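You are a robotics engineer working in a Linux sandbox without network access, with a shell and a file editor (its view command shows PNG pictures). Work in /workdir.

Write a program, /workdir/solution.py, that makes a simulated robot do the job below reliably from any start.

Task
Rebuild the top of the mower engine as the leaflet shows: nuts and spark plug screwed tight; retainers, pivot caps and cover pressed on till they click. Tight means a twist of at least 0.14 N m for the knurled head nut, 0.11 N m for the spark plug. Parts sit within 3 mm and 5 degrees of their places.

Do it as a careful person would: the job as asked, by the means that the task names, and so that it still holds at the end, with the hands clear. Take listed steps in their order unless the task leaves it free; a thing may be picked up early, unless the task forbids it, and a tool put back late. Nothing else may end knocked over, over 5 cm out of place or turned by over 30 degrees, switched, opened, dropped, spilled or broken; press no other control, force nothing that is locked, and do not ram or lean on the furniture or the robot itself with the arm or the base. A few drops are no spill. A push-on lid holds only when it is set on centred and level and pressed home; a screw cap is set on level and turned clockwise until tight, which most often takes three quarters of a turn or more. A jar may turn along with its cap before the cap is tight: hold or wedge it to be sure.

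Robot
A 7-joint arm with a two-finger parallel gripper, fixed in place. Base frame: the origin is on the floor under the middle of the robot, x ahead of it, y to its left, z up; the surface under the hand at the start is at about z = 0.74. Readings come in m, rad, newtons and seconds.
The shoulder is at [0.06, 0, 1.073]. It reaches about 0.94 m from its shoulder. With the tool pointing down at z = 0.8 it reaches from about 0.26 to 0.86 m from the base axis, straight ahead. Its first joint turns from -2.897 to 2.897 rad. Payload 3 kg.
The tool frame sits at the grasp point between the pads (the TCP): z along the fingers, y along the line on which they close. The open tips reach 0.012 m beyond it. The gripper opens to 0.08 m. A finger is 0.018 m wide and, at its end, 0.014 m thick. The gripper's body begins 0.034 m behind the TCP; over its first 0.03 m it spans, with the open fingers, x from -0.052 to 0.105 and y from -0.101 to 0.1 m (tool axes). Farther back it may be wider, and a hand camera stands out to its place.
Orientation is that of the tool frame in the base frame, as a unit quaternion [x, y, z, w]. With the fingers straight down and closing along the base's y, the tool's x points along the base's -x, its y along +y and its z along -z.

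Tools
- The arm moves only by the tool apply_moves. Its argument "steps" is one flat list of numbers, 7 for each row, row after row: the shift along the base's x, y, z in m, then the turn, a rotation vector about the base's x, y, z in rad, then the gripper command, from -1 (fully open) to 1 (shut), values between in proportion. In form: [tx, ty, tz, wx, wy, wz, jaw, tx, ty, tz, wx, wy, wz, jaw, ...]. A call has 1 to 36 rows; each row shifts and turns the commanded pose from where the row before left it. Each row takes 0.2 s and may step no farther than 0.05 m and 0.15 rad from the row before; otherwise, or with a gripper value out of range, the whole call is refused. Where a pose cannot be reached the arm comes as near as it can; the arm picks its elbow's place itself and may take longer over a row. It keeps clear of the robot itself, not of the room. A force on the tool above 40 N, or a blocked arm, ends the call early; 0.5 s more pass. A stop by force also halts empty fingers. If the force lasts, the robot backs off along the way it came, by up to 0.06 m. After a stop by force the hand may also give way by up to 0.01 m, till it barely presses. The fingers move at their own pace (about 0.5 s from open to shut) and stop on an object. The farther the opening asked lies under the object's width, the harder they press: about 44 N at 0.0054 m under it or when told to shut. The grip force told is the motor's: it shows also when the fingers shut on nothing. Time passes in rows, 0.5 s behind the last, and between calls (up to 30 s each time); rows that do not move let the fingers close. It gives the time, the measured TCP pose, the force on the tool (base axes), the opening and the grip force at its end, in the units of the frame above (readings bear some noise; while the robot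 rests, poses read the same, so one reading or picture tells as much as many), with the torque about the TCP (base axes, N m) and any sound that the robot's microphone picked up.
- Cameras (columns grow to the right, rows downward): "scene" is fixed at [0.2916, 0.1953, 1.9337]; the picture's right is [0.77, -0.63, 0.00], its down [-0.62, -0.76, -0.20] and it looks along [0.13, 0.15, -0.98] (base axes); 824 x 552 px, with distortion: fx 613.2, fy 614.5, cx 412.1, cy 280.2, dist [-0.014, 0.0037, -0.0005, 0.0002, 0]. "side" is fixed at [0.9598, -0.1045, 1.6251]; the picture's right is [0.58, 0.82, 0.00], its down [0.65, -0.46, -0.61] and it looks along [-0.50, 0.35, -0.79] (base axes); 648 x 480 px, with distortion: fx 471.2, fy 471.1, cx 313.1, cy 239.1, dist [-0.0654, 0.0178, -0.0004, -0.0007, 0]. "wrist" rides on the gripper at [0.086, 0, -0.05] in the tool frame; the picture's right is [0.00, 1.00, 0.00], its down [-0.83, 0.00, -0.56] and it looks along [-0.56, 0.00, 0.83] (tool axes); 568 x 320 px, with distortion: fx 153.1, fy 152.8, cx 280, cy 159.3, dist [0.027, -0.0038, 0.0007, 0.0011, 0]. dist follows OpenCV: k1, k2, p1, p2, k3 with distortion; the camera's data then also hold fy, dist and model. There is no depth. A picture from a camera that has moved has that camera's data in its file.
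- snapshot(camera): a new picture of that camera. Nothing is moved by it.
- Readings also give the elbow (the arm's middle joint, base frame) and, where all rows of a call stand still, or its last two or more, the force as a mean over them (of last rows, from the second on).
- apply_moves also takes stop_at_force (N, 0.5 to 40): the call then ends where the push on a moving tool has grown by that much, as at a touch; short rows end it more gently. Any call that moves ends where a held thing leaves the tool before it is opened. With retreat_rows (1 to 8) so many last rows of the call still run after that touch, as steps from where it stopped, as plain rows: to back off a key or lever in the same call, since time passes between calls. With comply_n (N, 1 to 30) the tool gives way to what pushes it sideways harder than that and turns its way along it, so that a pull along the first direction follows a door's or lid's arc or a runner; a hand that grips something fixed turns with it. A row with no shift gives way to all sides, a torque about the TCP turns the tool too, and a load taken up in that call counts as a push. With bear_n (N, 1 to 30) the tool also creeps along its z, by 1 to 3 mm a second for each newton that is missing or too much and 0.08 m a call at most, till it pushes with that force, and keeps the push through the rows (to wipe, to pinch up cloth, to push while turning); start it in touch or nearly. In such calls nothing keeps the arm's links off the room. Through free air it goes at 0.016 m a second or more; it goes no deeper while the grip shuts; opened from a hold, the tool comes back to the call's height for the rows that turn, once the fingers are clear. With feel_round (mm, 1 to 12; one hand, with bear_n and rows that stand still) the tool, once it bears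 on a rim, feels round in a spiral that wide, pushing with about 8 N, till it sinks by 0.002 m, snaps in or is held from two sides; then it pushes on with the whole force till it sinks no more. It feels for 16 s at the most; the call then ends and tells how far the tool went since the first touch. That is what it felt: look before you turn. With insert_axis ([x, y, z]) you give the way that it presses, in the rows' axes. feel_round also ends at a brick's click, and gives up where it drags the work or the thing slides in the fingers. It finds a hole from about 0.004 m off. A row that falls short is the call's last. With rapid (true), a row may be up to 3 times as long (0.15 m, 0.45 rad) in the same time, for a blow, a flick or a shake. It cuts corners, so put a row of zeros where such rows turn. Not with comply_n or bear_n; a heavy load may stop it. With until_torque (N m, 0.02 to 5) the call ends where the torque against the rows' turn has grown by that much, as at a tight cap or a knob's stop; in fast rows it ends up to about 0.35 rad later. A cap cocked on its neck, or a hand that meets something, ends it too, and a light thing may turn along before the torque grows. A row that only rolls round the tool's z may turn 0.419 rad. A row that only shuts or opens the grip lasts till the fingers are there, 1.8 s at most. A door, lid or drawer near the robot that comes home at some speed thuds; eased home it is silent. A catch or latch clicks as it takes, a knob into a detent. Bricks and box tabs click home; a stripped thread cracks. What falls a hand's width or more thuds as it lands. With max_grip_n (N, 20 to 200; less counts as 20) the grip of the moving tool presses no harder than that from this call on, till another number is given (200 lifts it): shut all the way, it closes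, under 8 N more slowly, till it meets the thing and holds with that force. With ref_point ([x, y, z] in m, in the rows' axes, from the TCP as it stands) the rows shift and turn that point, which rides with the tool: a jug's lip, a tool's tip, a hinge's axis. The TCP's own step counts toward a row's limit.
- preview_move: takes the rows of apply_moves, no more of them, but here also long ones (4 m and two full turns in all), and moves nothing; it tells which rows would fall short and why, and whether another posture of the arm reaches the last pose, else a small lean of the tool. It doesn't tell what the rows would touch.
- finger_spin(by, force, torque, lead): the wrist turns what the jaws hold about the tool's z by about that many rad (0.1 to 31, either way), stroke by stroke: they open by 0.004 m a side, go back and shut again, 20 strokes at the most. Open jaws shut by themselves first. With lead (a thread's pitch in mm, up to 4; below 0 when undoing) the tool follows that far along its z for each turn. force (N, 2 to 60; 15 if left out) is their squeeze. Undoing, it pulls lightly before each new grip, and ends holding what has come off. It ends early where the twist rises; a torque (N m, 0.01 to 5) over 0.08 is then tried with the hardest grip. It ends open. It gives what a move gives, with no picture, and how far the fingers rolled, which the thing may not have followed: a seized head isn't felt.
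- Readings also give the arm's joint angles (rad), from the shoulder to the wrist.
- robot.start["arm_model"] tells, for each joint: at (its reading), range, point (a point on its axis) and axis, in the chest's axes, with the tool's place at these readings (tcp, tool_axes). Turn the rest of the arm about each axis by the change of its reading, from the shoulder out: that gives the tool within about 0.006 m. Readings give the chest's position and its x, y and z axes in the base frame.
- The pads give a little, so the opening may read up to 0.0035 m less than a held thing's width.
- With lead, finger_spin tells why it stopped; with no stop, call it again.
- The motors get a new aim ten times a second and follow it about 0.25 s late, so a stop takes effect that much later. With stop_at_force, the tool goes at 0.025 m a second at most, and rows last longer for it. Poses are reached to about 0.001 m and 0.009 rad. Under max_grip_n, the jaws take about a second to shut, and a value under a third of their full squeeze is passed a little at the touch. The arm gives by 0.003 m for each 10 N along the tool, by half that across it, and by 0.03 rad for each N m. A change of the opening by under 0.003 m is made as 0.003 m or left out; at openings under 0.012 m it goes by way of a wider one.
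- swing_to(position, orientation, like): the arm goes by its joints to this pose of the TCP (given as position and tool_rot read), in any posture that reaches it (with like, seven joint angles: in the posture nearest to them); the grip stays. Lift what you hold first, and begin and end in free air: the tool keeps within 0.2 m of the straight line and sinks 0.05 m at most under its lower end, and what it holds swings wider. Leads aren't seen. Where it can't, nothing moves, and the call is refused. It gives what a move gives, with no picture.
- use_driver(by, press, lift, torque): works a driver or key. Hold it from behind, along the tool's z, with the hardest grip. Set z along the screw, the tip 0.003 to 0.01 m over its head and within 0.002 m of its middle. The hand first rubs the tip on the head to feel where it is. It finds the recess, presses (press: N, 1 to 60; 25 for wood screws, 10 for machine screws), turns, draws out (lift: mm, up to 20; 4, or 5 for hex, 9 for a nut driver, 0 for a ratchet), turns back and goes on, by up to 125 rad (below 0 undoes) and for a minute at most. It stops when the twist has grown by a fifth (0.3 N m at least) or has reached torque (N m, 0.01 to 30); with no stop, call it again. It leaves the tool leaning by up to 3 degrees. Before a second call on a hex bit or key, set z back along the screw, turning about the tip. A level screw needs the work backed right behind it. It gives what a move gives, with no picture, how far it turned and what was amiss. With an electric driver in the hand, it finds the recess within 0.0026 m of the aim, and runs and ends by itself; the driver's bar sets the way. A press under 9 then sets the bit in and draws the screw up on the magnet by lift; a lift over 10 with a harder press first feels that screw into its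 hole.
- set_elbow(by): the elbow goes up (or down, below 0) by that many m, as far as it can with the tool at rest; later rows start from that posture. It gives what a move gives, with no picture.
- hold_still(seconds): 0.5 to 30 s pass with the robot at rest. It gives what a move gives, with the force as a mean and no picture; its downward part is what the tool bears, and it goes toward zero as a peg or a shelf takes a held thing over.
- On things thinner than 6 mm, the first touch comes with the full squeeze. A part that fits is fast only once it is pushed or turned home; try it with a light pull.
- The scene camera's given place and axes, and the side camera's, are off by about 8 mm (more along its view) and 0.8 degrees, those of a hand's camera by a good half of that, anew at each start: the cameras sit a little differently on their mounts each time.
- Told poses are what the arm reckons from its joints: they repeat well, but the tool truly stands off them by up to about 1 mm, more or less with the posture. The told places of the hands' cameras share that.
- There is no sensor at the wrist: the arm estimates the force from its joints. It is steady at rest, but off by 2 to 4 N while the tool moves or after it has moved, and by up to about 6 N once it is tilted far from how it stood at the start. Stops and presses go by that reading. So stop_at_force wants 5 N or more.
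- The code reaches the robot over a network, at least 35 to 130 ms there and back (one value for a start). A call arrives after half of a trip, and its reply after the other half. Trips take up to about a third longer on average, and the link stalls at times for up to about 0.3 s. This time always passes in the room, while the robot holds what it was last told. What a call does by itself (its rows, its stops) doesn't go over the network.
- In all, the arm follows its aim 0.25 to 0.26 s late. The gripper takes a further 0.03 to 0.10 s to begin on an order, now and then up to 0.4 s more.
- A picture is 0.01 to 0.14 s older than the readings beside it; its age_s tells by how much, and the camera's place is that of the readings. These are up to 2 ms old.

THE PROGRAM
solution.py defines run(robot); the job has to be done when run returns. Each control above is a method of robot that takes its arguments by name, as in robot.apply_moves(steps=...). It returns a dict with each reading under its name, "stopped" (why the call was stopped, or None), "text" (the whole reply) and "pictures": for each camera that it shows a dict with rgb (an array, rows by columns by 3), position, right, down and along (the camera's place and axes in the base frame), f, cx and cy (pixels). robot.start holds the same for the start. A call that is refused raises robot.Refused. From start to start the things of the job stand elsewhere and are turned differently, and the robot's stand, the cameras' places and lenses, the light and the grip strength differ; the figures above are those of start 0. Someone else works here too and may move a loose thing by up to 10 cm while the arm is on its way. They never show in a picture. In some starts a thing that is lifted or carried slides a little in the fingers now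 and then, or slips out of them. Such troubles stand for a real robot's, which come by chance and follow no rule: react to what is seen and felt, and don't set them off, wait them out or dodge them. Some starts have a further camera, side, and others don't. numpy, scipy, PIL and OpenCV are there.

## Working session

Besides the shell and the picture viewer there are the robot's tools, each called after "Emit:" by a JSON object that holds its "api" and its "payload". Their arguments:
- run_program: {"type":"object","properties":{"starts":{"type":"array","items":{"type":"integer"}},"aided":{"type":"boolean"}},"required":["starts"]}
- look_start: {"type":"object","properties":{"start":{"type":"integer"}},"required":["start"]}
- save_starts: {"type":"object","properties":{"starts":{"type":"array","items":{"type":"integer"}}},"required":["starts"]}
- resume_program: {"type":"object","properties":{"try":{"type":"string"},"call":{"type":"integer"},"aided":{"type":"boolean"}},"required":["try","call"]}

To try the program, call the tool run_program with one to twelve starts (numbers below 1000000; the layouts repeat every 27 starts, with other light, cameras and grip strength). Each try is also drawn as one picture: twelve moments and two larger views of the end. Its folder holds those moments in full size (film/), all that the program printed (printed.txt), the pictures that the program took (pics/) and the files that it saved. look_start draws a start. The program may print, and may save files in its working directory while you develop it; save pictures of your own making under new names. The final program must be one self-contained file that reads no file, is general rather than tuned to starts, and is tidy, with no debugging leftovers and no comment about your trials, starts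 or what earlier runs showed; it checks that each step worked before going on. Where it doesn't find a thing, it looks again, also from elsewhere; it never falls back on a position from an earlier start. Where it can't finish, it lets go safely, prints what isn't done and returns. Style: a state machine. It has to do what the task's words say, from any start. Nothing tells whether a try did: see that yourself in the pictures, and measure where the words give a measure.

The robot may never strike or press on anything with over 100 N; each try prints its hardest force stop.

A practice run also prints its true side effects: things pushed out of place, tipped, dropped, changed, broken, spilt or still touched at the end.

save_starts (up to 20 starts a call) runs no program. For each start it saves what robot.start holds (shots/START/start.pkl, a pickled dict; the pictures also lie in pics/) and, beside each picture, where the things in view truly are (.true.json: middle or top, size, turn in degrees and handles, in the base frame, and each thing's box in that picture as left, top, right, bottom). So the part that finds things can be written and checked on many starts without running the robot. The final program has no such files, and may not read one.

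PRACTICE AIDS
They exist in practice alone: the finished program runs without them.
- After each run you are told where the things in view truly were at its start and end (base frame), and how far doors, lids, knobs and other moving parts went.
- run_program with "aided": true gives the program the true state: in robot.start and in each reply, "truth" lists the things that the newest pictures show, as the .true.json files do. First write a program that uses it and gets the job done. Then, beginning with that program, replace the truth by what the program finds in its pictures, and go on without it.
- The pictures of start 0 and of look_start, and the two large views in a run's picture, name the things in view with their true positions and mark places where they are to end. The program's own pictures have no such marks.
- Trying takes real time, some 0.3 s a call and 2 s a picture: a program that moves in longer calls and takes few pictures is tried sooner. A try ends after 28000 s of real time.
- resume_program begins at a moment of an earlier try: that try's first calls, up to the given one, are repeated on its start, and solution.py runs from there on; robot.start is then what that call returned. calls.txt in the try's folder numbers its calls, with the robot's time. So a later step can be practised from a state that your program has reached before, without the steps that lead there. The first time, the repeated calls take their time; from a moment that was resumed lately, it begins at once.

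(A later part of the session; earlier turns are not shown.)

```bash
cd /workdir && cat src/g_arm.py src/h_plan.py
```

```text
# ------------------------------------------------------------------------------------------------
# Moving
# ------------------------------------------------------------------------------------------------

def between(a, b, step, angle):
    """Evenly spaced poses from a (left out) to b, at most step (mm) and angle apart."""
    shift, twist = b.p - a.p, rotvec(b.R @ a.R.T)
    count = int(np.ceil(max(np.linalg.norm(shift) / (step * MM), np.linalg.norm(twist) / angle, 1e-6)))
    return [Pose(a.p + shift * k / count, turn(twist, k / count) @ a.R) for k in range(1, count + 1)]


class Arm:
    """The robot's controls in terms of poses and millimetres, and its latest readings."""

    SHUT = 0.0

    def __init__(self, robot):
        self.robot = robot
        self.chain = Chain(robot.start)
        self.mount = np.zeros(6)
        self.read(robot.start)
        self.aim, self.aim_known = self.pose, False
        self.opening = min(self.gap, 80.0) if robot.start["grip_force"] < 3 else self.SHUT
        self.eye = self.pose.inverse() @ View(robot.snapshot(camera="wrist")["pictures"]["wrist"]).told

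    def read(self, reply):
        self.reply, self.chain.effort = reply, 0
        self.pose = Pose(reply["position"], Rotation.from_quat(reply["tool_rot"]).as_matrix())
        self.joints = np.array(reply["joint angles"])
        self.gap = reply["finger_gap"] / MM
        self.force = np.array(reply.get("mean force", reply["ft_force"]))
        self.twist = reply["wrist_torque"][2]
        self.stopped = reply["stopped"] or any("out of reach" in name for name in reply)
        self.stalled = "torque grew" in str(self.stopped)
        self.dropped = "left the tool" in str(self.stopped)
        self.snapped = any(word in str(reply.get("heard", "")) for word in ("snap", "click"))

    def send(self, stops, **options):
        """Runs one row for each (pose, opening); False if the robot stopped short."""
        for first in range(0, len(stops), 36):
            steps = []
            for pose, opening in stops[first:first + 36]:
                steps += [*(pose.p - self.aim.p), *rotvec(pose.R @ self.aim.R.T), 1 - opening / 40]
                self.aim, self.opening = pose, opening
            try:
                self.read(self.robot.apply_moves(steps=[float(v) for v in steps], **options))
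            except self.robot.Refused as refusal:
                self.aim, self.aim_known = self.pose, False
                raise Trouble(f"a move was refused ({refusal})") from refusal
            if self.stopped or "bear_n" in options:
                self.aim, self.aim_known = self.pose, False
            if self.stopped:
                return False
        return True

    def follow(self, poses, step=40.0, **options):
        """Goes along straight lines through the poses; False if the robot stopped short."""
        rows = [self.aim]
        for pose in poses:
            rows += between(rows[-1], pose, step, 0.14) + [pose]
        return self.send([(pose, self.opening) for pose in rows[1:] + rows[-1:]], **options)

    def glide(self, *poses, step=40.0):
        """Goes through free air."""
        if not self.follow(poses, step):
            raise Trouble("the arm was stopped on its way")
        self.learn()

    def learn(self):
        """Learns from the readings of a free tool where the commanded pose stands."""
        shift, twist = self.pose.p - self.aim.p, rotvec(self.pose.R @ self.aim.R.T)
        if np.linalg.norm(shift) > 20 * MM:
            self.aim = self.pose
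            raise Trouble("the arm fell short of its goal")
        gain = 0.4 if self.aim_known and np.linalg.norm(shift) < 2 * MM else 1.0
        self.aim = Pose(self.aim.p + gain * shift, turn(twist, gain) @ self.aim.R)
        self.aim_known = True

    def settle(self, pose, step=40.0):
        """Glides to the pose and corrects what is left."""
        for _ in range(3):
            self.glide(pose, step=step)
            if (np.linalg.norm(self.pose.p - pose.p) < 0.55 * MM
                    and np.linalg.norm(rotvec(self.pose.R @ pose.R.T)) < 0.009):
                break

    def touch(self, pose, newtons=6.0, careful=100.0):
        """Goes toward the pose, most slowly for the last stretch (mm); True if it met something."""
        left = self.aim.p - pose.p
        near = pose.shifted(left * min(1, careful * MM / (np.linalg.norm(left) + 1e-9)))
        rows = between(self.aim, near, 5, 0.1) + between(near, pose, 2.4, 0.1) + [pose] * 2
        return not self.send([(row, self.opening) for row in rows], stop_at_force=newtons)

    def press(self, newtons, rows=10, **options):
        """Bears on the work along the fingers; True if it was heard to click home."""
        self.send([(self.aim, self.opening)] * rows, bear_n=newtons, **options)
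        return self.snapped

    def rolls(self, start, angle, opening):
        """Rows that turn an upright tool about its own axis and let it come to rest."""
        count = int(abs(angle) / 0.4) + 1
        return [(start.spun(angle * min(k, count) / count), opening) for k in range(1, count + 2)]

    def centred(self, pose):
        """The pose, shifted toward where the fixed thing between the jaws has drawn the tool."""
        across = self.pose.R[:, 1] * [1, 1, 0]
        return pose.shifted(across * (across @ (self.pose.p - pose.p)) / 2)

    def swing(self, pose, joints):
        """Goes to the pose by the joints; False if the robot finds no way."""
        try:
            self.read(self.robot.swing_to(
                position=pose.p.tolist(), orientation=Rotation.from_matrix(pose.R).as_quat().tolist(),
                like=joints.tolist()))
        except self.robot.Refused:
            return False
        self.aim, self.aim_known = self.pose, False
        if self.stopped:
            raise Trouble("a swing was stopped")
        return True

    def grip(self, opening, **options):
        self.send([(self.aim, float(np.clip(opening, 0, 80)))], **options)

    def look(self):
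        picture = self.robot.snapshot(camera="wrist")["pictures"]["wrist"]
        return View(picture, self.mount, self.pose, self.gap)

    def overview(self):
        return View(self.robot.snapshot(camera="scene")["pictures"]["scene"])

    def viewpoint(self, target, yaw, pitch, distance):
        """The tool pose that has the target in the middle of the picture, distance (mm) away."""
        R = pointing(yaw, pitch)
        return Pose(target - R @ self.eye(0, 0, distance), R)


# ------------------------------------------------------------------------------------------------
# Grasps
# ------------------------------------------------------------------------------------------------

@dataclass(eq=False)
class Grasp:
    tool: Pose          # the tool in the thing's frame before the jaws close ...
    held: Pose          # ... and after they have pulled the thing straight
    width: float
    opening: float
    cost: float = 0.0


@dataclass
class Seat:
    """A place where the jaws can close on a thing, in the frame of its patch on the table."""
    width: float
    tips: float         # height of the finger tips, and the highest that still gives a hold
    highest: float
    yaws: tuple
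    ys: tuple = (0,)
    spare: float = 9.0
    skew: float = 0.0   # degrees by which the closing jaws may turn the thing
    cost: float = 0.0
    floor: float = 0.0  # height of what lies under the finger tips

    def grasp(self, kind, y, yaw, pitch, skew=0.0, roll=0.0, aside=0.0, spare=None, along=None):
        opening = min(self.width / np.cos(skew) + 18 * abs(np.tan(skew)) + (spare or self.spare), 80)
        along = np.clip(pitch / (6 * DEG), -3.5, 3.5) if along is None else along
        height = max(self.tips, self.floor + 2 + (9 - along * np.sign(pitch)) * np.sin(abs(pitch))
                     + (opening / 2 + 14 + abs(aside)) * np.sin(abs(roll)))
        if height + self.width / 2 * np.sin(abs(roll)) > self.highest:
            return None
        frame = kind.rest.inverse() @ at(0, y, height)
        held = frame @ at(R=pointing(yaw, pitch)) @ at(-along, 0, -12)
        tool = (frame @ at(R=pointing(yaw + skew, pitch) @ turn([1, 0, 0], roll))
                @ at(-along, aside, -12))
        return Grasp(tool, held, self.width, opening,
                     self.cost + (abs(pitch) / 2 + abs(skew) / 3 + abs(roll)) / DEG + abs(y - self.ys[0]) / 3)


ANY_YAW, ACROSS, ALONG = tuple(range(0, 360, 15)), (90, 270), (0, 180)
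SEATS = {
    HEAD: [Seat(59, 35.5, 40, ACROSS, (1,), 15, floor=33.7)],
    COVER: [Seat(66.4, 38, 45, ACROSS, (0,), 14), Seat(18, 58, 63, ANY_YAW, (0,), 14, 8, 10, 55)],
    ROCKER: [Seat(16, 2, 7, ACROSS, (0, -12, 12, -23, 23), skew=40),
             Seat(66, 2, 7, ALONG, spare=14, skew=14, cost=10)],
    PLUG: [Seat(13, 3, 8.5, ACROSS, (-10, -20, -30, 33), 11, 35, 10), Seat(23, 3, 8.5, ACROSS, (12,), 9, 30, 10),
           Seat(70, 3, 8.5, ALONG, spare=10, cost=30)],
    ROD: [Seat(6, ROD_LENGTH - 14, ROD_LENGTH, ACROSS, spare=14),
          Seat(6, ROD_LENGTH - 14, ROD_LENGTH, ANY_YAW, spare=14, cost=15)],
    NUT: [Seat(18, 6, 13, ANY_YAW, spare=10)],
    SPRING: [Seat(20, 11, 14, ANY_YAW)],
    RETAINER: [Seat(20, 2, 5.8, ANY_YAW)],
    CAP: [Seat(14.6, 7.5, 12, ANY_YAW)],
}
SEATS |= {kind: [Seat(2 * kind.half[0], 3, 8, ANY_YAW if kind.round else ACROSS, spare=12, skew=10),
                 Seat(2 * kind.half[-1], 3, 8, ALONG, spare=12, skew=10, cost=10)] for kind in FALLEN}


def plain_grasps(kind, seats=None, pitches=(0, -10, 10, -20, 18, -30, -40)):
    grasps = [seat.grasp(kind, y, yaw * DEG, pitch * DEG) for seat in seats or SEATS[kind]
              for y in seat.ys for yaw in seat.yaws for pitch in pitches]
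    return [grasp for grasp in grasps if grasp]


def mounting_grasps(kind):
    """The holds from which a thing can be put in its place."""
    if kind is PLUG:
        tools = [PLUG.rest.inverse() @ at(0, -13, 16.5, pointing(-90 * DEG, -pitch * DEG)) for pitch in (35, 42, 28)]
        return [Grasp(tool, tool, 13, 24, 7 * k) for k, tool in enumerate(tools)]
    if kind is ROD:
        return plain_grasps(kind)
    return plain_grasps(kind, [replace(SEATS[kind][0], ys=SEATS[kind][0].ys[:1])], (0,))


def tipping_grasps(kind):
    """The holds from which a fallen thing can be tipped so far that it falls into its next rest."""
    held = kind.righted.rest.inverse() @ at(0, 0, 18, pointing(270 * DEG, 25 * DEG))
    width, ahead = 2 * kind.half[0], 4 if kind.proper.round and not kind.round else 2
    yaws = ANY_YAW if kind.round else ACROSS if kind.righted.righted else (270,)
    return [Grasp(kind.rest.inverse() @ at(z=16.5).moved(yaw=yaw * DEG) @ at(ahead, R=pointing(0, pitch * DEG)),
                  held, width, min(width + 12, 80), pitch + 42) for yaw in yaws for pitch in (-42, -37)]


def makeshift_grasp(kind, genes):
    """A skewed, leant and lopsided hold from nine numbers between 0 and 1; None if it is no hold."""
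    seat = SEATS[kind][int(genes[0] * len(SEATS[kind]))]
    pitch, skew, roll, aside, spare, along = 2 * genes[3:9] - 1
    spare = 5.5 + abs(spare) * (seat.spare - 5.5)
    yaw = 360 * genes[2] if kind.round else seat.yaws[int(genes[2] * len(seat.yaws))]
    return seat.grasp(kind, seat.ys[int(genes[1] * len(seat.ys))], yaw * DEG, (40 * pitch - 12) * DEG,
                      skew * seat.skew * DEG, roll * 16 * DEG * (kind not in (HEAD, COVER)),
                      aside * (spare / 2 - 1.5), spare, 4 * along)


def load_balls(thing):
    """Balls that cover a thing, in the frame in which its pose is given."""
    points = []
    for low, high, radius in thing.kind.boxes:
        ticks = [np.unique(np.linspace(a, b, int((b - a) / 16) + 2)) for a, b in zip(low, high)]
        points.append(lattice(*ticks, 0)[:, :3])
        points += [ring(*corner, radius, 6) for corner in lattice(*[t[[0, -1]] for t in ticks[:2]], ticks[2], 0)[:, :3]]
    points = np.unique(np.vstack(points), axis=0)
    return np.c_[thing.pose.points(points) / MM, np.full(len(points), 4.0)]


# ------------------------------------------------------------------------------------------------
# Planning
# ------------------------------------------------------------------------------------------------

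@dataclass
class Spot:
    """A tool pose with its posture, and the way from there up to where the arm can swing freely."""
    pose: Pose
    joints: np.ndarray
    way: list
    top_joints: np.ndarray


class Planner:
    """Knows where everything stands and finds ways for the arm that keep clear of it."""

    HOVER = 50.0
    MOST_TWIST = 1.25   # of the upper arm, in a posture that is chosen freely
    SWIVELS = (0.0, 0.45, -0.45, 0.8, -0.8)

    def __init__(self, chain, table, things, care=6.0):
        self.chain, self.table, self.things = chain, table, things
        self.care = care    # the room that the hand's body is given; the arm gets twice as much
        foot = Pose(np.r_[chain.shoulder[:2], table])
        self.body = [Solid(foot, *upright(100, -100, 220)), Solid(foot, *upright(130, 220, 420))]

    def rate(self, poses, gap, but=(), load=None, seed=None, swivel=None):
        """The room (mm) to spare at each tool pose, below 0 if there is none, and the postures."""
        solids = solids_of(thing for thing in self.things if thing not in but)
        balls = np.array([hand_balls(one, self.care) for one in np.atleast_1d(gap)])
        if load is not None:
            balls = np.concatenate([balls, load_balls(load)[None]], 1)
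        radii = balls[0, :, 3]
        centres = (np.array([pose.p for pose in poses])[:, None]
                   + balls[..., :3] @ np.array([pose.R.T for pose in poses]) * MM)
        spare = room(solids + self.body, centres, radii)
        spare[((centres[..., 2] - self.table) / MM - radii).min(1) < -0.5] = -99
        q, some = np.zeros((len(poses), 7)), np.flatnonzero(spare > -10)
        if len(some):
            seed = None if seed is None else np.broadcast_to(seed, q.shape)[some]
            swivel = None if swivel is None else np.broadcast_to(swivel, len(q))[some]
            q[some], good = self.chain.solve([poses[k] for k in some], swivel, seed)
            good &= abs(q[some, 2]) < (self.MOST_TWIST if seed is None else np.pi)
            centres, radii = self.chain.arm_balls(q[some])
            radii = radii + 2 * self.care
            good &= ((centres[..., 2] - self.table) / MM - radii).min(1) > 0
            spare[some] = np.where(good, np.minimum(spare[some], room(solids, centres, radii)), -99)
        return spare, q

    def passes(self, start, joints, poses, gap, but=(), load=None, margin=0.0):
        """The posture at the end of straight lines through the poses, or None if they are barred."""
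        path = [start]
        for pose in poses:
            path += between(path[-1], pose, 12, 0.1)
        rolls = np.cumsum([0] + [rotvec(a.R.T @ b.R)[2] for a, b in zip(path, path[1:])])
        spare, q = self.rate(path, gap, but, load, joints + np.outer(rolls, np.eye(7)[6]))
        smooth = abs(np.diff(q, axis=0)).max() < 0.5
        least = min(max(spare[0], -8) - 0.5, max(spare[-1] - 0.5, 0), margin)
        return q[-1] if smooth and spare[1:].min() >= least else None

    def way_up(self, pose, joints, gap, load=None):
        """A Spot for the pose, or None if there is no way from it up above everything."""
        balls = np.vstack([hand_balls(gap, self.care)] + ([] if load is None else [load_balls(load)]))
        azimuth, radius = self.chain.azimuth(pose.p), self.chain.radius(pose.p)
        lean = rotvec(pose.R @ pointing(bearing(pose.R)).T)
        tops = []
        for aside, wanted, upright_share in itertools.product(
                (0, 0.25, -0.25), (np.clip(radius, 0.38, 0.7), 0.62, 0.48), (0, 1)):
            R = turn(UP, aside) @ turn(lean, -upright_share) @ pose.R
            height = self.table + (320 - ((balls[:, :3] @ R[2]) - balls[:, 3]).min()) * MM
            tops.append(Pose(np.r_[self.chain.shoulder[:2], max(height, pose.p[2])]
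                             + wanted * heading(azimuth + aside), R))
        spare, _ = self.rate(tops, gap, (), load, joints)
        tops = [top for top, free in zip(tops, spare) if free > 0][:8]
        for shift in (0 * UP, 50 * UP, -50 * pose.R[:, 2], 120 * UP, -120 * pose.R[:, 2], 220 * UP):
            first = pose.shifted(shift * MM)
            halfway = self.passes(pose, joints, [first], gap, (), load)
            for top in tops if halfway is not None else ():
                end = self.passes(first, halfway, [top], gap, (), load)
                if end is not None and abs(end[2]) < max(1.4, abs(joints[2]) + 0.2):
                    return Spot(pose, joints, [first, top], end)
        return None

    def first(self, poses, gap, load=None, suits=None):
        """The Spot of the first of the tool poses that has room and whose posture suits, or None."""
        for swivel in self.SWIVELS:
            spare, q = self.rate(poses, gap, (), load, swivel=swivel)
            for k in np.flatnonzero(spare >= 0)[:24]:
                spot = (suits is None or suits(poses[k], q[k])) and self.way_up(poses[k], q[k], gap, load)
                if spot:
                    return spot
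        return None

    def grasps(self, thing, choice, but=()):
        """(grasp, posture) for those of the grasps that have room, the most promising first."""
        for swivel in self.SWIVELS:
            spare, q = self.rate([thing.pose @ grasp.tool for grasp in choice],
                                 [grasp.opening for grasp in choice], (thing, *but), swivel=swivel)
            cost = ([grasp.cost for grasp in choice] + 10 * np.maximum(abs(q[:, 6]) - 2.2, 0)
                    + 30 * np.maximum(1.0 - q[:, 3], 0) + 70 * np.maximum(q[:, 3] - 2.65, 0)
                    + 40 * np.maximum(0.3 - abs(q[:, 5]), 0) - 12 / self.care * np.minimum(spare, 8))
            yield from [(choice[k], q[k]) for k in np.argsort(cost) if spare[k] >= 0][:10 if swivel else 20]

    def makeshift_grasps(self, thing):
        """Holds for a thing in a tight corner, bred from random ones for the room that they leave."""
        dice, bred = np.random.default_rng(0), []
        brood = dice.random((3000, 10))
        for spread in (0.12, 0.1, 0.07, 0.05, 0.04, 0.03, 0.02, 0):
            grasps = [makeshift_grasp(thing.kind, genes) for genes in brood]
            brood, grasps = brood[[bool(grasp) for grasp in grasps]], list(filter(None, grasps))
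            swivels = np.take(self.SWIVELS, np.int32(brood[:, 9] * len(self.SWIVELS)))
            spare, q = self.rate([thing.pose @ grasp.tool for grasp in grasps],
                                 [grasp.opening for grasp in grasps], (thing,), swivel=swivels)
            merit = np.minimum(spare, 5) - [0.03 * grasp.cost for grasp in grasps] - 10 * np.maximum(0.8 - q[:, 3], 0)
            best = np.argsort(-merit)[:40]
            bred += [grasps[k] for k in best if spare[k] >= 0]
            brood = np.clip(brood[np.tile(best, 12)] + spread * dice.normal(size=(480, 10)), 0, 0.999)
            note("bred", thing.kind.name, spare=spare[best[0]], q4=q[best[0], 3], swivel=swivels[best[0]], n=len(bred)) if not spread else None
        return bred

    def approach(self, thing, grasp, joints, load=None):
        """The Spot from which the tool goes straight to the grasp and comes back, or None."""
        tool = thing.pose @ grasp.tool
        inward = -heading(self.chain.azimuth(tool.p))
        for back in (-tool.R[:, 2], UP, unit(UP + 0.5 * inward), unit(UP - 0.5 * inward)):
            hover = tool.shifted(back * self.HOVER * MM)
            there = self.passes(tool, joints, [hover], grasp.opening, (thing,))
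            if there is not None:
                spot = self.way_up(hover, there, grasp.opening, load)
                if spot:
                    return spot
        return None
```

```bash
cd /workdir && cat src/a_base.py src/e_parts.py src/f_find.py
```

```text
"""Rebuilds the top of a mower engine: gasket, head, nuts, plug, valve gear and cover.

Lengths are metres in the robot's base frame, except for the drawings of the parts and of the
hand, which are in millimetres. The engine's frame has its origin in the middle of the bore, +y
toward the push rod holes and +z up; the gasket and the head use the same frame.
"""
import itertools
from contextlib import suppress
from copy import copy
from dataclasses import dataclass, field, replace
from enum import Enum, auto

import cv2
import numpy as np
from scipy import ndimage
from scipy.spatial.transform import Rotation

MM = 1e-3
DEG = np.pi / 180
UP = np.array([0.0, 0.0, 1.0])


class Trouble(Exception):
    """A step did not work; the state machine decides what comes next."""


# ------------------------------------------------------------------------------------------------
# Poses
# ------------------------------------------------------------------------------------------------

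def turn(axis, angle):
    return Rotation.from_rotvec(np.multiply(axis, angle)).as_matrix()


def rotvec(matrix):
    return Rotation.from_matrix(matrix).as_rotvec()


def wrap(angle, period=2 * np.pi):
    return (angle + period / 2) % period - period / 2


def unit(v):
    return np.asarray(v, float) / (np.linalg.norm(v, axis=-1, keepdims=True) + 1e-12)


def heading(angle):
    return np.array([np.cos(angle), np.sin(angle), 0.0])


def pointing(yaw, pitch=0.0):
    """Tool axes with the camera looking toward yaw and the fingers leant that way by pitch."""
    return turn(UP, yaw) @ turn([0, -1, 0], pitch) @ np.diag([-1.0, 1.0, -1.0])


def bearing(R):
    """The yaw toward which the camera of a tool with these axes looks."""
    return Pose(UP, R @ pointing(0).T).yaw


class Pose:
    """A place p and axes R; pose(x, y, z) is the point with these local millimetres."""

    def __init__(self, p, R=np.eye(3)):
        self.p, self.R = np.array(p, float), np.array(R, float)

    @staticmethod
    def flat(x, y, z, yaw=0.0):
        return Pose([x, y, z], turn(UP, yaw))

    @property
    def yaw(self):
        return np.arctan2(self.R[1, 0] - self.R[0, 1], self.R[0, 0] + self.R[1, 1])

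    @property
    def tilt(self):
        return np.arccos(np.clip(self.R[2, 2], -1, 1))

    def __call__(self, x=0.0, y=0.0, z=0.0):
        return self.p + self.R @ [x, y, z] * MM

    def __matmul__(self, other):
        return Pose(self.p + self.R @ other.p, self.R @ other.R)

    def inverse(self):
        return Pose(-self.R.T @ self.p, self.R.T)

    def points(self, local):
        return self.p + np.asarray(local) @ self.R.T * MM

    def local(self, points):
        return (np.asarray(points) - self.p) @ self.R / MM

    def shifted(self, shift):
        return Pose(self.p + shift, self.R)

    def raised(self, millimetres):
        return self.shifted(UP * millimetres * MM)

    def moved(self, x=0.0, y=0.0, z=0.0, yaw=0.0):
        return Pose(self(x, y, z), self.R @ turn(UP, yaw))

    def level(self):
        return Pose(self.p, turn(UP, self.yaw))

    def spun(self, angle, about=None):
        """Turned about the upright line through a point, or through its own place."""
        about = self.p if about is None else about
        return Pose(about + turn(UP, angle) @ (self.p - about), turn(UP, angle) @ self.R)


def apart(a, b):
    """Horizontal distance in millimetres."""
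    return float(np.linalg.norm((np.asarray(a) - b)[:2])) / MM


# ------------------------------------------------------------------------------------------------
# The engine and its parts. Round parts have their origin at the foot of their axis; the block,
# the gasket and the head have it on their top face.
# ------------------------------------------------------------------------------------------------

TABLE_GUESS = 0.74
DECK = 160.0        # the block's top face over the table
STUDS = [(-48, 33), (48, 33), (48, -33), (-48, -33)]
SIDES = (16, -16)   # x of the two valves, rocker posts and push rods
POST_Y, ROD_Y, PLUG_Y = 27, 54, -34
ROD_LENGTH = 126
ROD_END = ((3, ROD_LENGTH - 3), (2.1, ROD_LENGTH - 0.9), (0.8, ROD_LENGTH))


def deck_drawing(eye):
    return np.vstack([frame(-60, 60, -49, 69, 0, 12, 10), circle(0, 0, 0, 18.5, 20, 1)]
                     + [circle(x, ROD_Y, 0, 3.5, 8, 1) for x in SIDES]
                     + [flanks(x, y, 3.7, 8, 40, eye, 4) for x, y in STUDS])


def gasket_drawing(eye):
    holes = np.vstack([circle(0, 0, 0, 33, 24, 0)] + [circle(x, y, 0, 4.4, 8, 0) for x, y in STUDS]
                      + [circle(x, ROD_Y, 0, 4.2, 6, 0) for x in SIDES])
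    holes[:, 3:6] *= -1
    rows = np.vstack([rounded(-60, 60, -49, 69, 0, 12, 10), holes])
    rows[np.sum(rows[:, 3:6] * (eye - rows[:, :3]), 1) > 0, 2] = -1.5
    return rows


def stand_drawing(eye):
    return np.vstack([frame(30, 40, -40, 60, -1.5, 2, 12, -1), frame(-40, -30, -40, 60, -1.5, 2, 12, -1),
                      line((-28, 2, -8.5), (28, 2, -8.5), (0, -1, 0), 8, -1),
                      line((-28, 18, -8.5), (28, 18, -8.5), (0, 1, 0), 8, -1)])


def head_drawing(eye):
    return np.vstack([frame(-60, 60, -49, 67, 0, 12, 8), circle(0, PLUG_Y, 0, 7.2, 14, 1),
                      frame(-29.5, 29.5, -13.5, 67.5, 10, 3, 6)]
                     + [circle(x, y, 0, 4.35, 8, 1) for x, y in STUDS])


def head_holes_drawing(eye):
    return np.vstack([circle(0, PLUG_Y, 0, 7.2, 20, 1)] + [circle(x, ROD_Y, 0, 3.7, 16, 1) for x in SIDES])


def silhouette(*bodies, spacing=3.0, marks=()):
    return lambda eye: np.vstack([outline(bodies, eye, spacing), *marks])


rod_top_drawing = silhouette(turned((3, ROD_LENGTH - 20), *ROD_END), spacing=2)


def rod_tip_drawing(eye):
    arc = np.linspace(0, 1.4, 5)
    rows = outline([turned((3, 70), *zip(3 * np.cos(arc), 3 - 3 * np.sin(arc)))], eye, 0.7)
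    return rows[(rows[:, 2] < 3.5) | (rows[:, 2] < 40) & (np.arange(len(rows)) % 6 == 0)]


def nut_drawing(eye):
    holes = [circle(0, 0, z, 4.2, 12, 1) for z, side in ((17.3, 1), (0.3, -1)) if side * unit(eye - z * UP)[2] > 0.2]
    return np.vstack([outline([turned((10, 0), (10, 2.6)), turned((8.8, 2.6), (8.8, 17))], eye, 3), *holes])


def holder_drawing(eye):
    return np.vstack([frame(-80, 80, -30, 30, 23, 2, 8), circle(-55, 0, 23, 7, 16, 1)])


def leaflet_drawing(eye):
    return np.vstack([line((-210, 0, 3), (210, 0, 3), (0, -1, 0), 30, 0)]
                     + [line((x, 10, 17), (x, 75, 130), (np.sign(x), 0, 0), 10, 0) for x in (-216, 216)])


def upright(radius, bottom, top, x=0, y=0):
    return (x, y, bottom), (x, y, top), radius


def box(x0, x1, y0, y1, z0, z1, corner=0):
    return (x0 + corner, y0 + corner, z0), (x1 - corner, y1 - corner, z1), corner


def at(x=0.0, y=0.0, z=0.0, R=np.eye(3)):
    return Pose(np.array([x, y, z]) * MM, R)


@dataclass(eq=False)
class Kind:
    name: str
    count: int
    drawing: object
    boxes: list             # (low corner, high corner, swelling) of the solids that cover it
    colour: str = ""        # its patch of colour as it lies on the table: half sizes and height
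    half: tuple = ()
    level: float = 8.0
    rest: Pose = field(default_factory=at)      # its frame in that of the patch, on the table
    ways: int = 1           # in how many ways round the patch can be read
    righted: "Kind" = None  # if it has fallen over: what it is once it is tipped up by a quarter turn

    @property
    def round(self):
        return len(self.half) == 1

    @property
    def proper(self):
        return self.righted.proper if self.righted else self

    @property
    def core(self):
        """Points round its largest solid, a little inside it."""
        low, high, radius = max(self.boxes, key=lambda b: np.prod(np.subtract(b[1], b[0]) + [2 * b[2], 2 * b[2], 0]))
        return np.vstack([ring(*corner, max(radius - 1.5, 0), 8) for corner in box_points(low, high)])


BLOCK = Kind("block", 1, deck_drawing,
             [box(-122, 122, -83.5, 107.5, -160, -142), box(-46, 41, -80, 104, -142, -137),
              box(-46, 41, -63, 87, -142, -105), box(-80, 87, -59, 83, -142, -58, 8),
              box(66, 76, -65, 89, -142, -55), box(-88, 94, -16, 40, -128, -72),
              box(-115, 130, -1, 25, -113, -87), box(-62, 62, -52, 72, -58, 0, 10)]
             + [upright(4, 0, 44, x, y) for x, y in STUDS])
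LEAFLET = Kind("leaflet", 1, leaflet_drawing,
               [box(-218, 218, 15.2 * k - 3, 190, 26.6 * k, 26.6 * k + 27) for k in range(10)])
HEAD = Kind("head", 1, head_drawing,
            [box(-60, 60, -49, 69, -34, 0, 10), box(-29.5, 29.5, -13.5, 67.5, 0, 10)]
            + [upright(r, z0, z1, x, y) for x in SIDES
               for y, r, z0, z1 in ((POST_Y, 6.4, 0, 30), (POST_Y, 3.75, 30, 46), (0, 4.5, 0, 29))],
            "grey", (60, 59), 34, at(0, -9, 34), 4)
GASKET = Kind("gasket", 1, gasket_drawing, [box(-60, 60, -49, 69, -1.5, 0, 10)],
              "copper", (60, 59), 15, at(0, -10, 15.3), 4)
STAND = Kind("gasket's stand", 1, stand_drawing, [box(-50, 60, -42, 62, -15.3, -1.5)])
COVER = Kind("cover", 1, silhouette(slab(-33.2, 33.2, -44.4, 44.4, 0, 55, 2), spacing=6),
             [box(-33.2, 33.2, -44.4, 44.4, 0, 55), upright(9, 55, 69)], "black", (33, 44), 45, ways=4)
HOLDER = Kind("rod holder", 1, holder_drawing, [box(-80, 80, -30, 30, 0, 23)],
              "pale", (80, 30), 23, ways=2)
ROD = Kind("push rod", 2, silhouette(turned((3, 25), *ROD_END), spacing=2), [upright(3, 0, ROD_LENGTH)])
ROCKER_BODY = np.vstack([box_points((-x, -y, 0), (x, y, z)) for x, y, z in (
    (8, 10, 9), (7.7, 20, 7), (7.4, 29.4, 4.2), (6.2, 32, 3.4), (3.6, 33, 3))])
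ROCKER = Kind("rocker", 2, silhouette(ROCKER_BODY, spacing=4),
              [box(-8, 8, -33, 33, 0, 10)], "black", (8, 33))
PLUG = Kind("spark plug", 1,
            silhouette(turned((6.5, 0), (6.5, 12)), turned((9, 12), (9, 17)), turned((10.8, 17), (10.8, 32)),
                       turned((6.7, 32), (5.7, 62)), turned((3, 62), (3, 70))),
            [upright(6.5, 0, 12), upright(11.5, 12, 32), upright(6.7, 32, 70)],
            "grey", (8, 33), 10, at(0, 35, 10, turn([1, 0, 0], 90 * DEG)), 2)
NUT = Kind("nut", 4, nut_drawing, [upright(10, 0, 18)], "brass", (9.5,))
SPRING = Kind("spring", 2, silhouette(turned((8.6, 0), (9.6, 1), (9.6, 19), (8.6, 20))),
              [upright(10, 0, 20)], "blue", (10,))
RETAINER = Kind("retainer", 2, silhouette(turned((9.8, 0), (10.1, 8)), marks=[circle(0, 0, 8, 3, 10, 1)]),
                [upright(10, 0, 8)], "grey", (10.5,))
CAP = Kind("pivot cap", 2, silhouette(turned((5.8, 0), (5.8, 6.2)),
                                      turned((7.2, 6.2), (7.2, 14), (6.5, 14.8)), spacing=2.5),
           [upright(7.3, 0, 15.5)], "red", (7.3,))
LOOSE = (HEAD, GASKET, COVER, ROCKER, PLUG, NUT, SPRING, CAP, RETAINER)


def lying(kind, half, height, middle, tilt=90, yaw=0):
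    """The kind on its side, with its top toward the patch's -y."""
    R = turn([1, 0, 0], tilt * DEG) @ turn(UP, yaw * DEG)
    return replace(kind, half=half, rest=at(z=height, R=R) @ at(z=-middle), righted=kind)


def upside_down(kind, height):
    """The lying kind, tipped over once more."""
    R = turn([1, 0, 0], 180 * DEG) @ turn(UP, 90 * DEG * (not kind.proper.round))
    return replace(kind, half=kind.proper.half[::-1], rest=at(z=height, R=R), righted=kind)


LYING_NUT = lying(NUT, (9, 9), 9.4, 9, 94)
LYING_CAP = lying(CAP, (7, 7.5), 7.2, 8.5)
LYING_ROCKER = lying(ROCKER, (33, 5), 8, 5, yaw=90)
FALLEN = (LYING_NUT, LYING_CAP, LYING_ROCKER, lying(SPRING, (9.6, 10), 9.6, 10),
          upside_down(LYING_NUT, 17.3), upside_down(LYING_CAP, 14.8), upside_down(LYING_ROCKER, 9))


@dataclass(eq=False)
class Thing:
    kind: Kind
    pose: Pose

    @property
    def solids(self):
        return [Solid(self.pose, *shape) for shape in self.kind.boxes]

    @property
    def patch(self):
        return self.pose @ self.kind.rest.inverse()


def solids_of(things):
    return [solid for thing in things for solid in thing.solids]


# ------------------------------------------------------------------------------------------------
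# Finding things
# ------------------------------------------------------------------------------------------------

def find_deck(view, table):
    """The pose of the block's top face, known by the dark disc of its piston, or None."""
    sheet = Sheet([view], np.r_[view.camera.p[:2], table + DECK * MM], 460, 2.0)
    light = sheet.blend(lambda v: v.tint[..., 2])
    radius = np.linalg.norm(sheet.offsets(45), axis=-1)
    disc = radius < 46
    pattern = np.interp(radius, [17, 20, 31, 35], [-1.0, -0.55, -0.55, 0.0])
    pattern = np.float32((pattern - pattern[disc].mean()) * disc)
    mean, seen = sheet.mean(light, disc)
    spread = np.maximum(sheet.mean(light ** 2, disc)[0] - mean ** 2, 0) + 1e-3
    score = cv2.filter2D(light, -1, pattern) / np.sqrt(spread * np.sum(pattern ** 2) * disc.sum())
    score *= (seen > 0.99) & (sheet.mean(sheet.share("grey", "black"), disc)[0] > 0.8)
    if score.max() < 0.6:
        return None
    middle = sheet.point(*np.unravel_index(score.argmax(), score.shape))
    poses = [Pose.flat(*middle, yaw * DEG) for yaw in range(0, 360, 3)]
    rows = np.vstack([frame(-60, 60, -49, 69, 0, 12, 10)] + [circle(x, ROD_Y, 0, 3.5, 8, 1) for x in SIDES])
    found = fit([view], deck_drawing, poses[np.argmax(contrast(view, poses, rows))], FLAT_ANY_HEIGHT)
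    return found.pose if found.match > 0.5 else None


def aim_at_deck(view, deck):
    """The Fit whose mount makes the room's camera see the deck where it is known to be."""
    view.mount = np.zeros(6)
    poses = [deck.shifted(shift * MM) for shift in lattice(*[np.arange(-45, 46, 1.5)] * 2, (0,), 0)[:, :3]]
    seen = poses[np.argmax(contrast(view, poses, deck_drawing(deck.local(view.camera.p))))]
    view.mount[3:] = np.cross(*unit(view.told.local([seen.p, deck.p])))
    return fit([view], deck_drawing, deck, np.zeros(6), (2, 1.5, 1.5), calibrate=True)


class Table:
    """The table's top within reach: all but stretches without wood that are wider than any part."""

    def __init__(self, views, deck, shoulder):
        self.top = deck(z=-DECK)[2]
        self.sheet = Sheet(views, deck(z=-DECK), 800, 4.0, Thing(BLOCK, deck).solids)
        bare = self.sheet.share("wood", "shade", "pale") < 0.5
        wide = ndimage.distance_transform_edt(bare, self.sheet.step) > 75
        self.inland = np.minimum(ndimage.distance_transform_edt(~wide, self.sheet.step) - 75,
                                 980 - np.linalg.norm((self.sheet.points - shoulder)[..., :2], axis=-1) / MM)

    def margin(self, points):
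        """How far (mm) the points lie inside the table's top."""
        cells = (np.asarray(points) - self.sheet.middle)[..., :2] / MM / self.sheet.step
        return ndimage.map_coordinates(self.inland, np.moveaxis(cells + self.sheet.size // 2, -1, 0),
                                       order=1, cval=-1)


def find_leaflet(table, deck):
    """The leaflet on its stand, known by the long edge between its paper and the table, or None."""
    sheet = table.sheet
    allowed = np.all(abs(deck.local(sheet.points) - [0, 175, -DECK]) < [550, 275, 1], -1)
    paper, wood = sheet.share("grey", "black"), sheet.share("wood", "shade", "pale")
    offsets, found = sheet.offsets(250), []
    for yaw in deck.yaw + np.arange(-45, 46, 2) * DEG:
        x, y, _ = np.moveaxis(offsets @ turn(UP, yaw), -1, 0)
        score = (allowed * sheet.mean(paper, (abs(x) < 212) & (abs(y - 16) < 12))[0]
                 * sheet.mean(wood, (abs(x) < 216) & (abs(y + 12) < 8))[0]
                 * (1 + sheet.mean(wood, (abs(abs(x) - 232) < 10) & (abs(y - 6) < 10))[0]) / 2)
        found.append((score.max(), Pose(sheet.point(*np.unravel_index(score.argmax(), score.shape)),
                                        turn(UP, yaw))))
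    score, pose = max(found, key=lambda pair: pair[0])
    return Thing(LEAFLET, fit(sheet.views, leaflet_drawing, pose, FLAT).pose) if score > 0.55 else None


def patches(sheet, kind, table):
    """(score, pose on the table) where a patch of the kind's colour and shape stands out."""
    own, wood = sheet.share(kind.colour), sheet.share("wood", "shade", "pale")
    allowed = table.margin(sheet.points) > 8
    margin = 2 + 0.1 * min(kind.half)
    offsets = sheet.offsets(np.linalg.norm(kind.half) + 3 * margin + 6)
    best, best_yaw = np.zeros_like(own), np.zeros_like(own)
    for yaw in [0] if kind.round else np.arange(0, np.pi, min(12 * DEG, 8 / max(kind.half))):
        local = abs(offsets @ turn(UP, yaw))[..., :2]
        out = np.linalg.norm(local, axis=-1) - kind.half if kind.round else (local - kind.half).max(-1)
        inner, outer = (out < -margin / 2) & (out > -22), (out > margin) & (out < 2 * margin + 4)
        inside, seen = sheet.mean(own, inner)
        score = ((inside - sheet.mean(own, outer)[0]) * (seen > 0.5) * allowed
                 * np.interp(sheet.mean(wood, outer)[0], [0.4, 0.72], [0, 1]))
        best_yaw[score > best] = yaw
        best = np.maximum(best, score)
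    for _ in range(kind.count + 2):
        cell = np.unravel_index(best.argmax(), best.shape)
        if best[cell] > 0.35:
            yield best[cell], Pose.flat(*sheet.point(*cell)[:2], table.top, best_yaw[cell])
        cv2.circle(best, (int(cell[1]), int(cell[0])), int(max(*kind.half, 16) / sheet.step), 0, -1)


def nearest_views(views, point, hiding, count):
    """The closest few views that have the point in sight."""
    clear = [view for view in views
             if view.sample(view.clear_of(hiding), view.pixels(point[None]))[0] > 0.99]
    return sorted(clear, key=lambda view: np.linalg.norm(view.camera.p - point))[:count]


def find_things(views, wanted, known, table, middle, half):
    """Things lying on the table round middle, beside the known ones; wanted has counts by kind."""
    found = []
    for kind, count in wanted.items():
        hiding = solids_of(known + found)
        sheet = Sheet(views, np.r_[middle[:2], table.top + kind.level * MM], half,
                      2.5 if min(kind.half) < 12 else 5.0, hiding)
        rated = []
        for score, patch in patches(sheet, kind, table):
            pose = patch @ kind.rest
            near = nearest_views(views, patch(z=kind.level), hiding, 3)
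            if near and not kind.round:
                best = pinpoint(near, Thing(kind, pose), 16 if kind is PLUG else 6)
                score, pose = score * min(best.match / 0.7, 1), best.pose
            rated.append((score, Thing(kind, pose)))
        rated.sort(key=lambda pair: -pair[0])
        found += [thing for score, thing in rated[:count] if score > 0.4]
    return found


def colour_share(view, thing):
    """How much of what shows inside the thing's outline has the thing's colour."""
    mask = np.zeros_like(view.open)
    view.paint(mask, thing.pose.points(thing.kind.core), 1.0)
    mask *= view.open
    colours = ("grey", "black") if thing.kind is PLUG else (thing.kind.colour,)
    return np.sum(mask * view.coloured(*colours)) / (mask.sum() + 1)


def pinpoint(views, thing, reach=8, ways=None):
    """The best fit of the thing's drawing within reach (mm) of where it is thought to be."""
    kind, ways, fits = thing.kind, ways or thing.kind.ways, []
    small = min(kind.half) < 12
    shifts = lattice(*[np.arange(-reach, reach + 1, 1.0 if kind.round else 2.0)] * 2, (0,), 0)[:, :3]
    slews = np.arange(-reach - 4, reach + 5, 4) * DEG if small and not kind.round else [0]
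    for way in range(ways):
        patch = thing.patch.moved(yaw=2 * np.pi * way / ways)
        slewed = [patch.moved(yaw=slew) @ kind.rest for slew in slews]
        poses = [pose.shifted(shift * MM) for pose in slewed for shift in shifts]
        score = sum(contrast(view, poses, kind.drawing((patch @ kind.rest).local(view.camera.p)), kind.colour)
                    for view in views)
        found = fit(views, kind.drawing, poses[np.argmax(score)], ROUND if kind.round else FLAT,
                    (3, 2, 1.5) if small else (6, 4, 3, 2, 1.5))
        fits.append((found.match + score.max() / len(views) + 0.04 * (way == 0), found))
    return max(fits, key=lambda pair: pair[0])[1]


def pinpoint_rod(view, pose):
    """The fit of a rod that leans in its holder; its pose is that of an upright rod with the same top."""
    across = unit(np.cross(view.camera.p - pose.p, UP))
    poses = [Pose(pose.p + foot * across * MM, turn(np.cross(UP, top - foot * across), 1 / ROD_LENGTH) @ pose.R)
             for foot in np.arange(-6, 7, 2) for top in lattice(*[np.arange(-12, 12.1, 1.5)] * 2, (0,), 0)[:, :3]]
    eye = pose.local(view.camera.p)
    score = (contrast(view, poses, ROD.drawing(eye)) + contrast(view, poses, rod_top_drawing(eye)) / 2
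             - contrast(view, poses, flanks(0, 0, 3, ROD_LENGTH + 2, ROD_LENGTH + 10, eye, 4)) / 2)
    found = fit([view], ROD.drawing, poses[np.argmax(score)], (0.002, 0.002, 0, 0.03, 0.03, 0), (3, 2, 1.5))
    return replace(found, pose=Pose(found.pose(z=ROD_LENGTH) - ROD_LENGTH * MM * UP, pose.R))


def recognise(views, thing):
    """(kind, pose) that tell whether the thing stands as it should, or how it has fallen."""
    proper, rated = thing.kind.proper, []
    for kind in [proper] + [kind for kind in FALLEN if kind.proper is proper]:
        found = pinpoint(views, Thing(kind, thing.patch @ kind.rest), 12, 1 if kind.round else 12)
        note("form", kind.name, tilt=kind.rest.tilt / DEG, match=found.match, seen=found.seen)
        rated.append((found.match + 0.06 * (kind is proper), kind, found.pose))
    return max(rated, key=lambda entry: entry[0])[1:]
```

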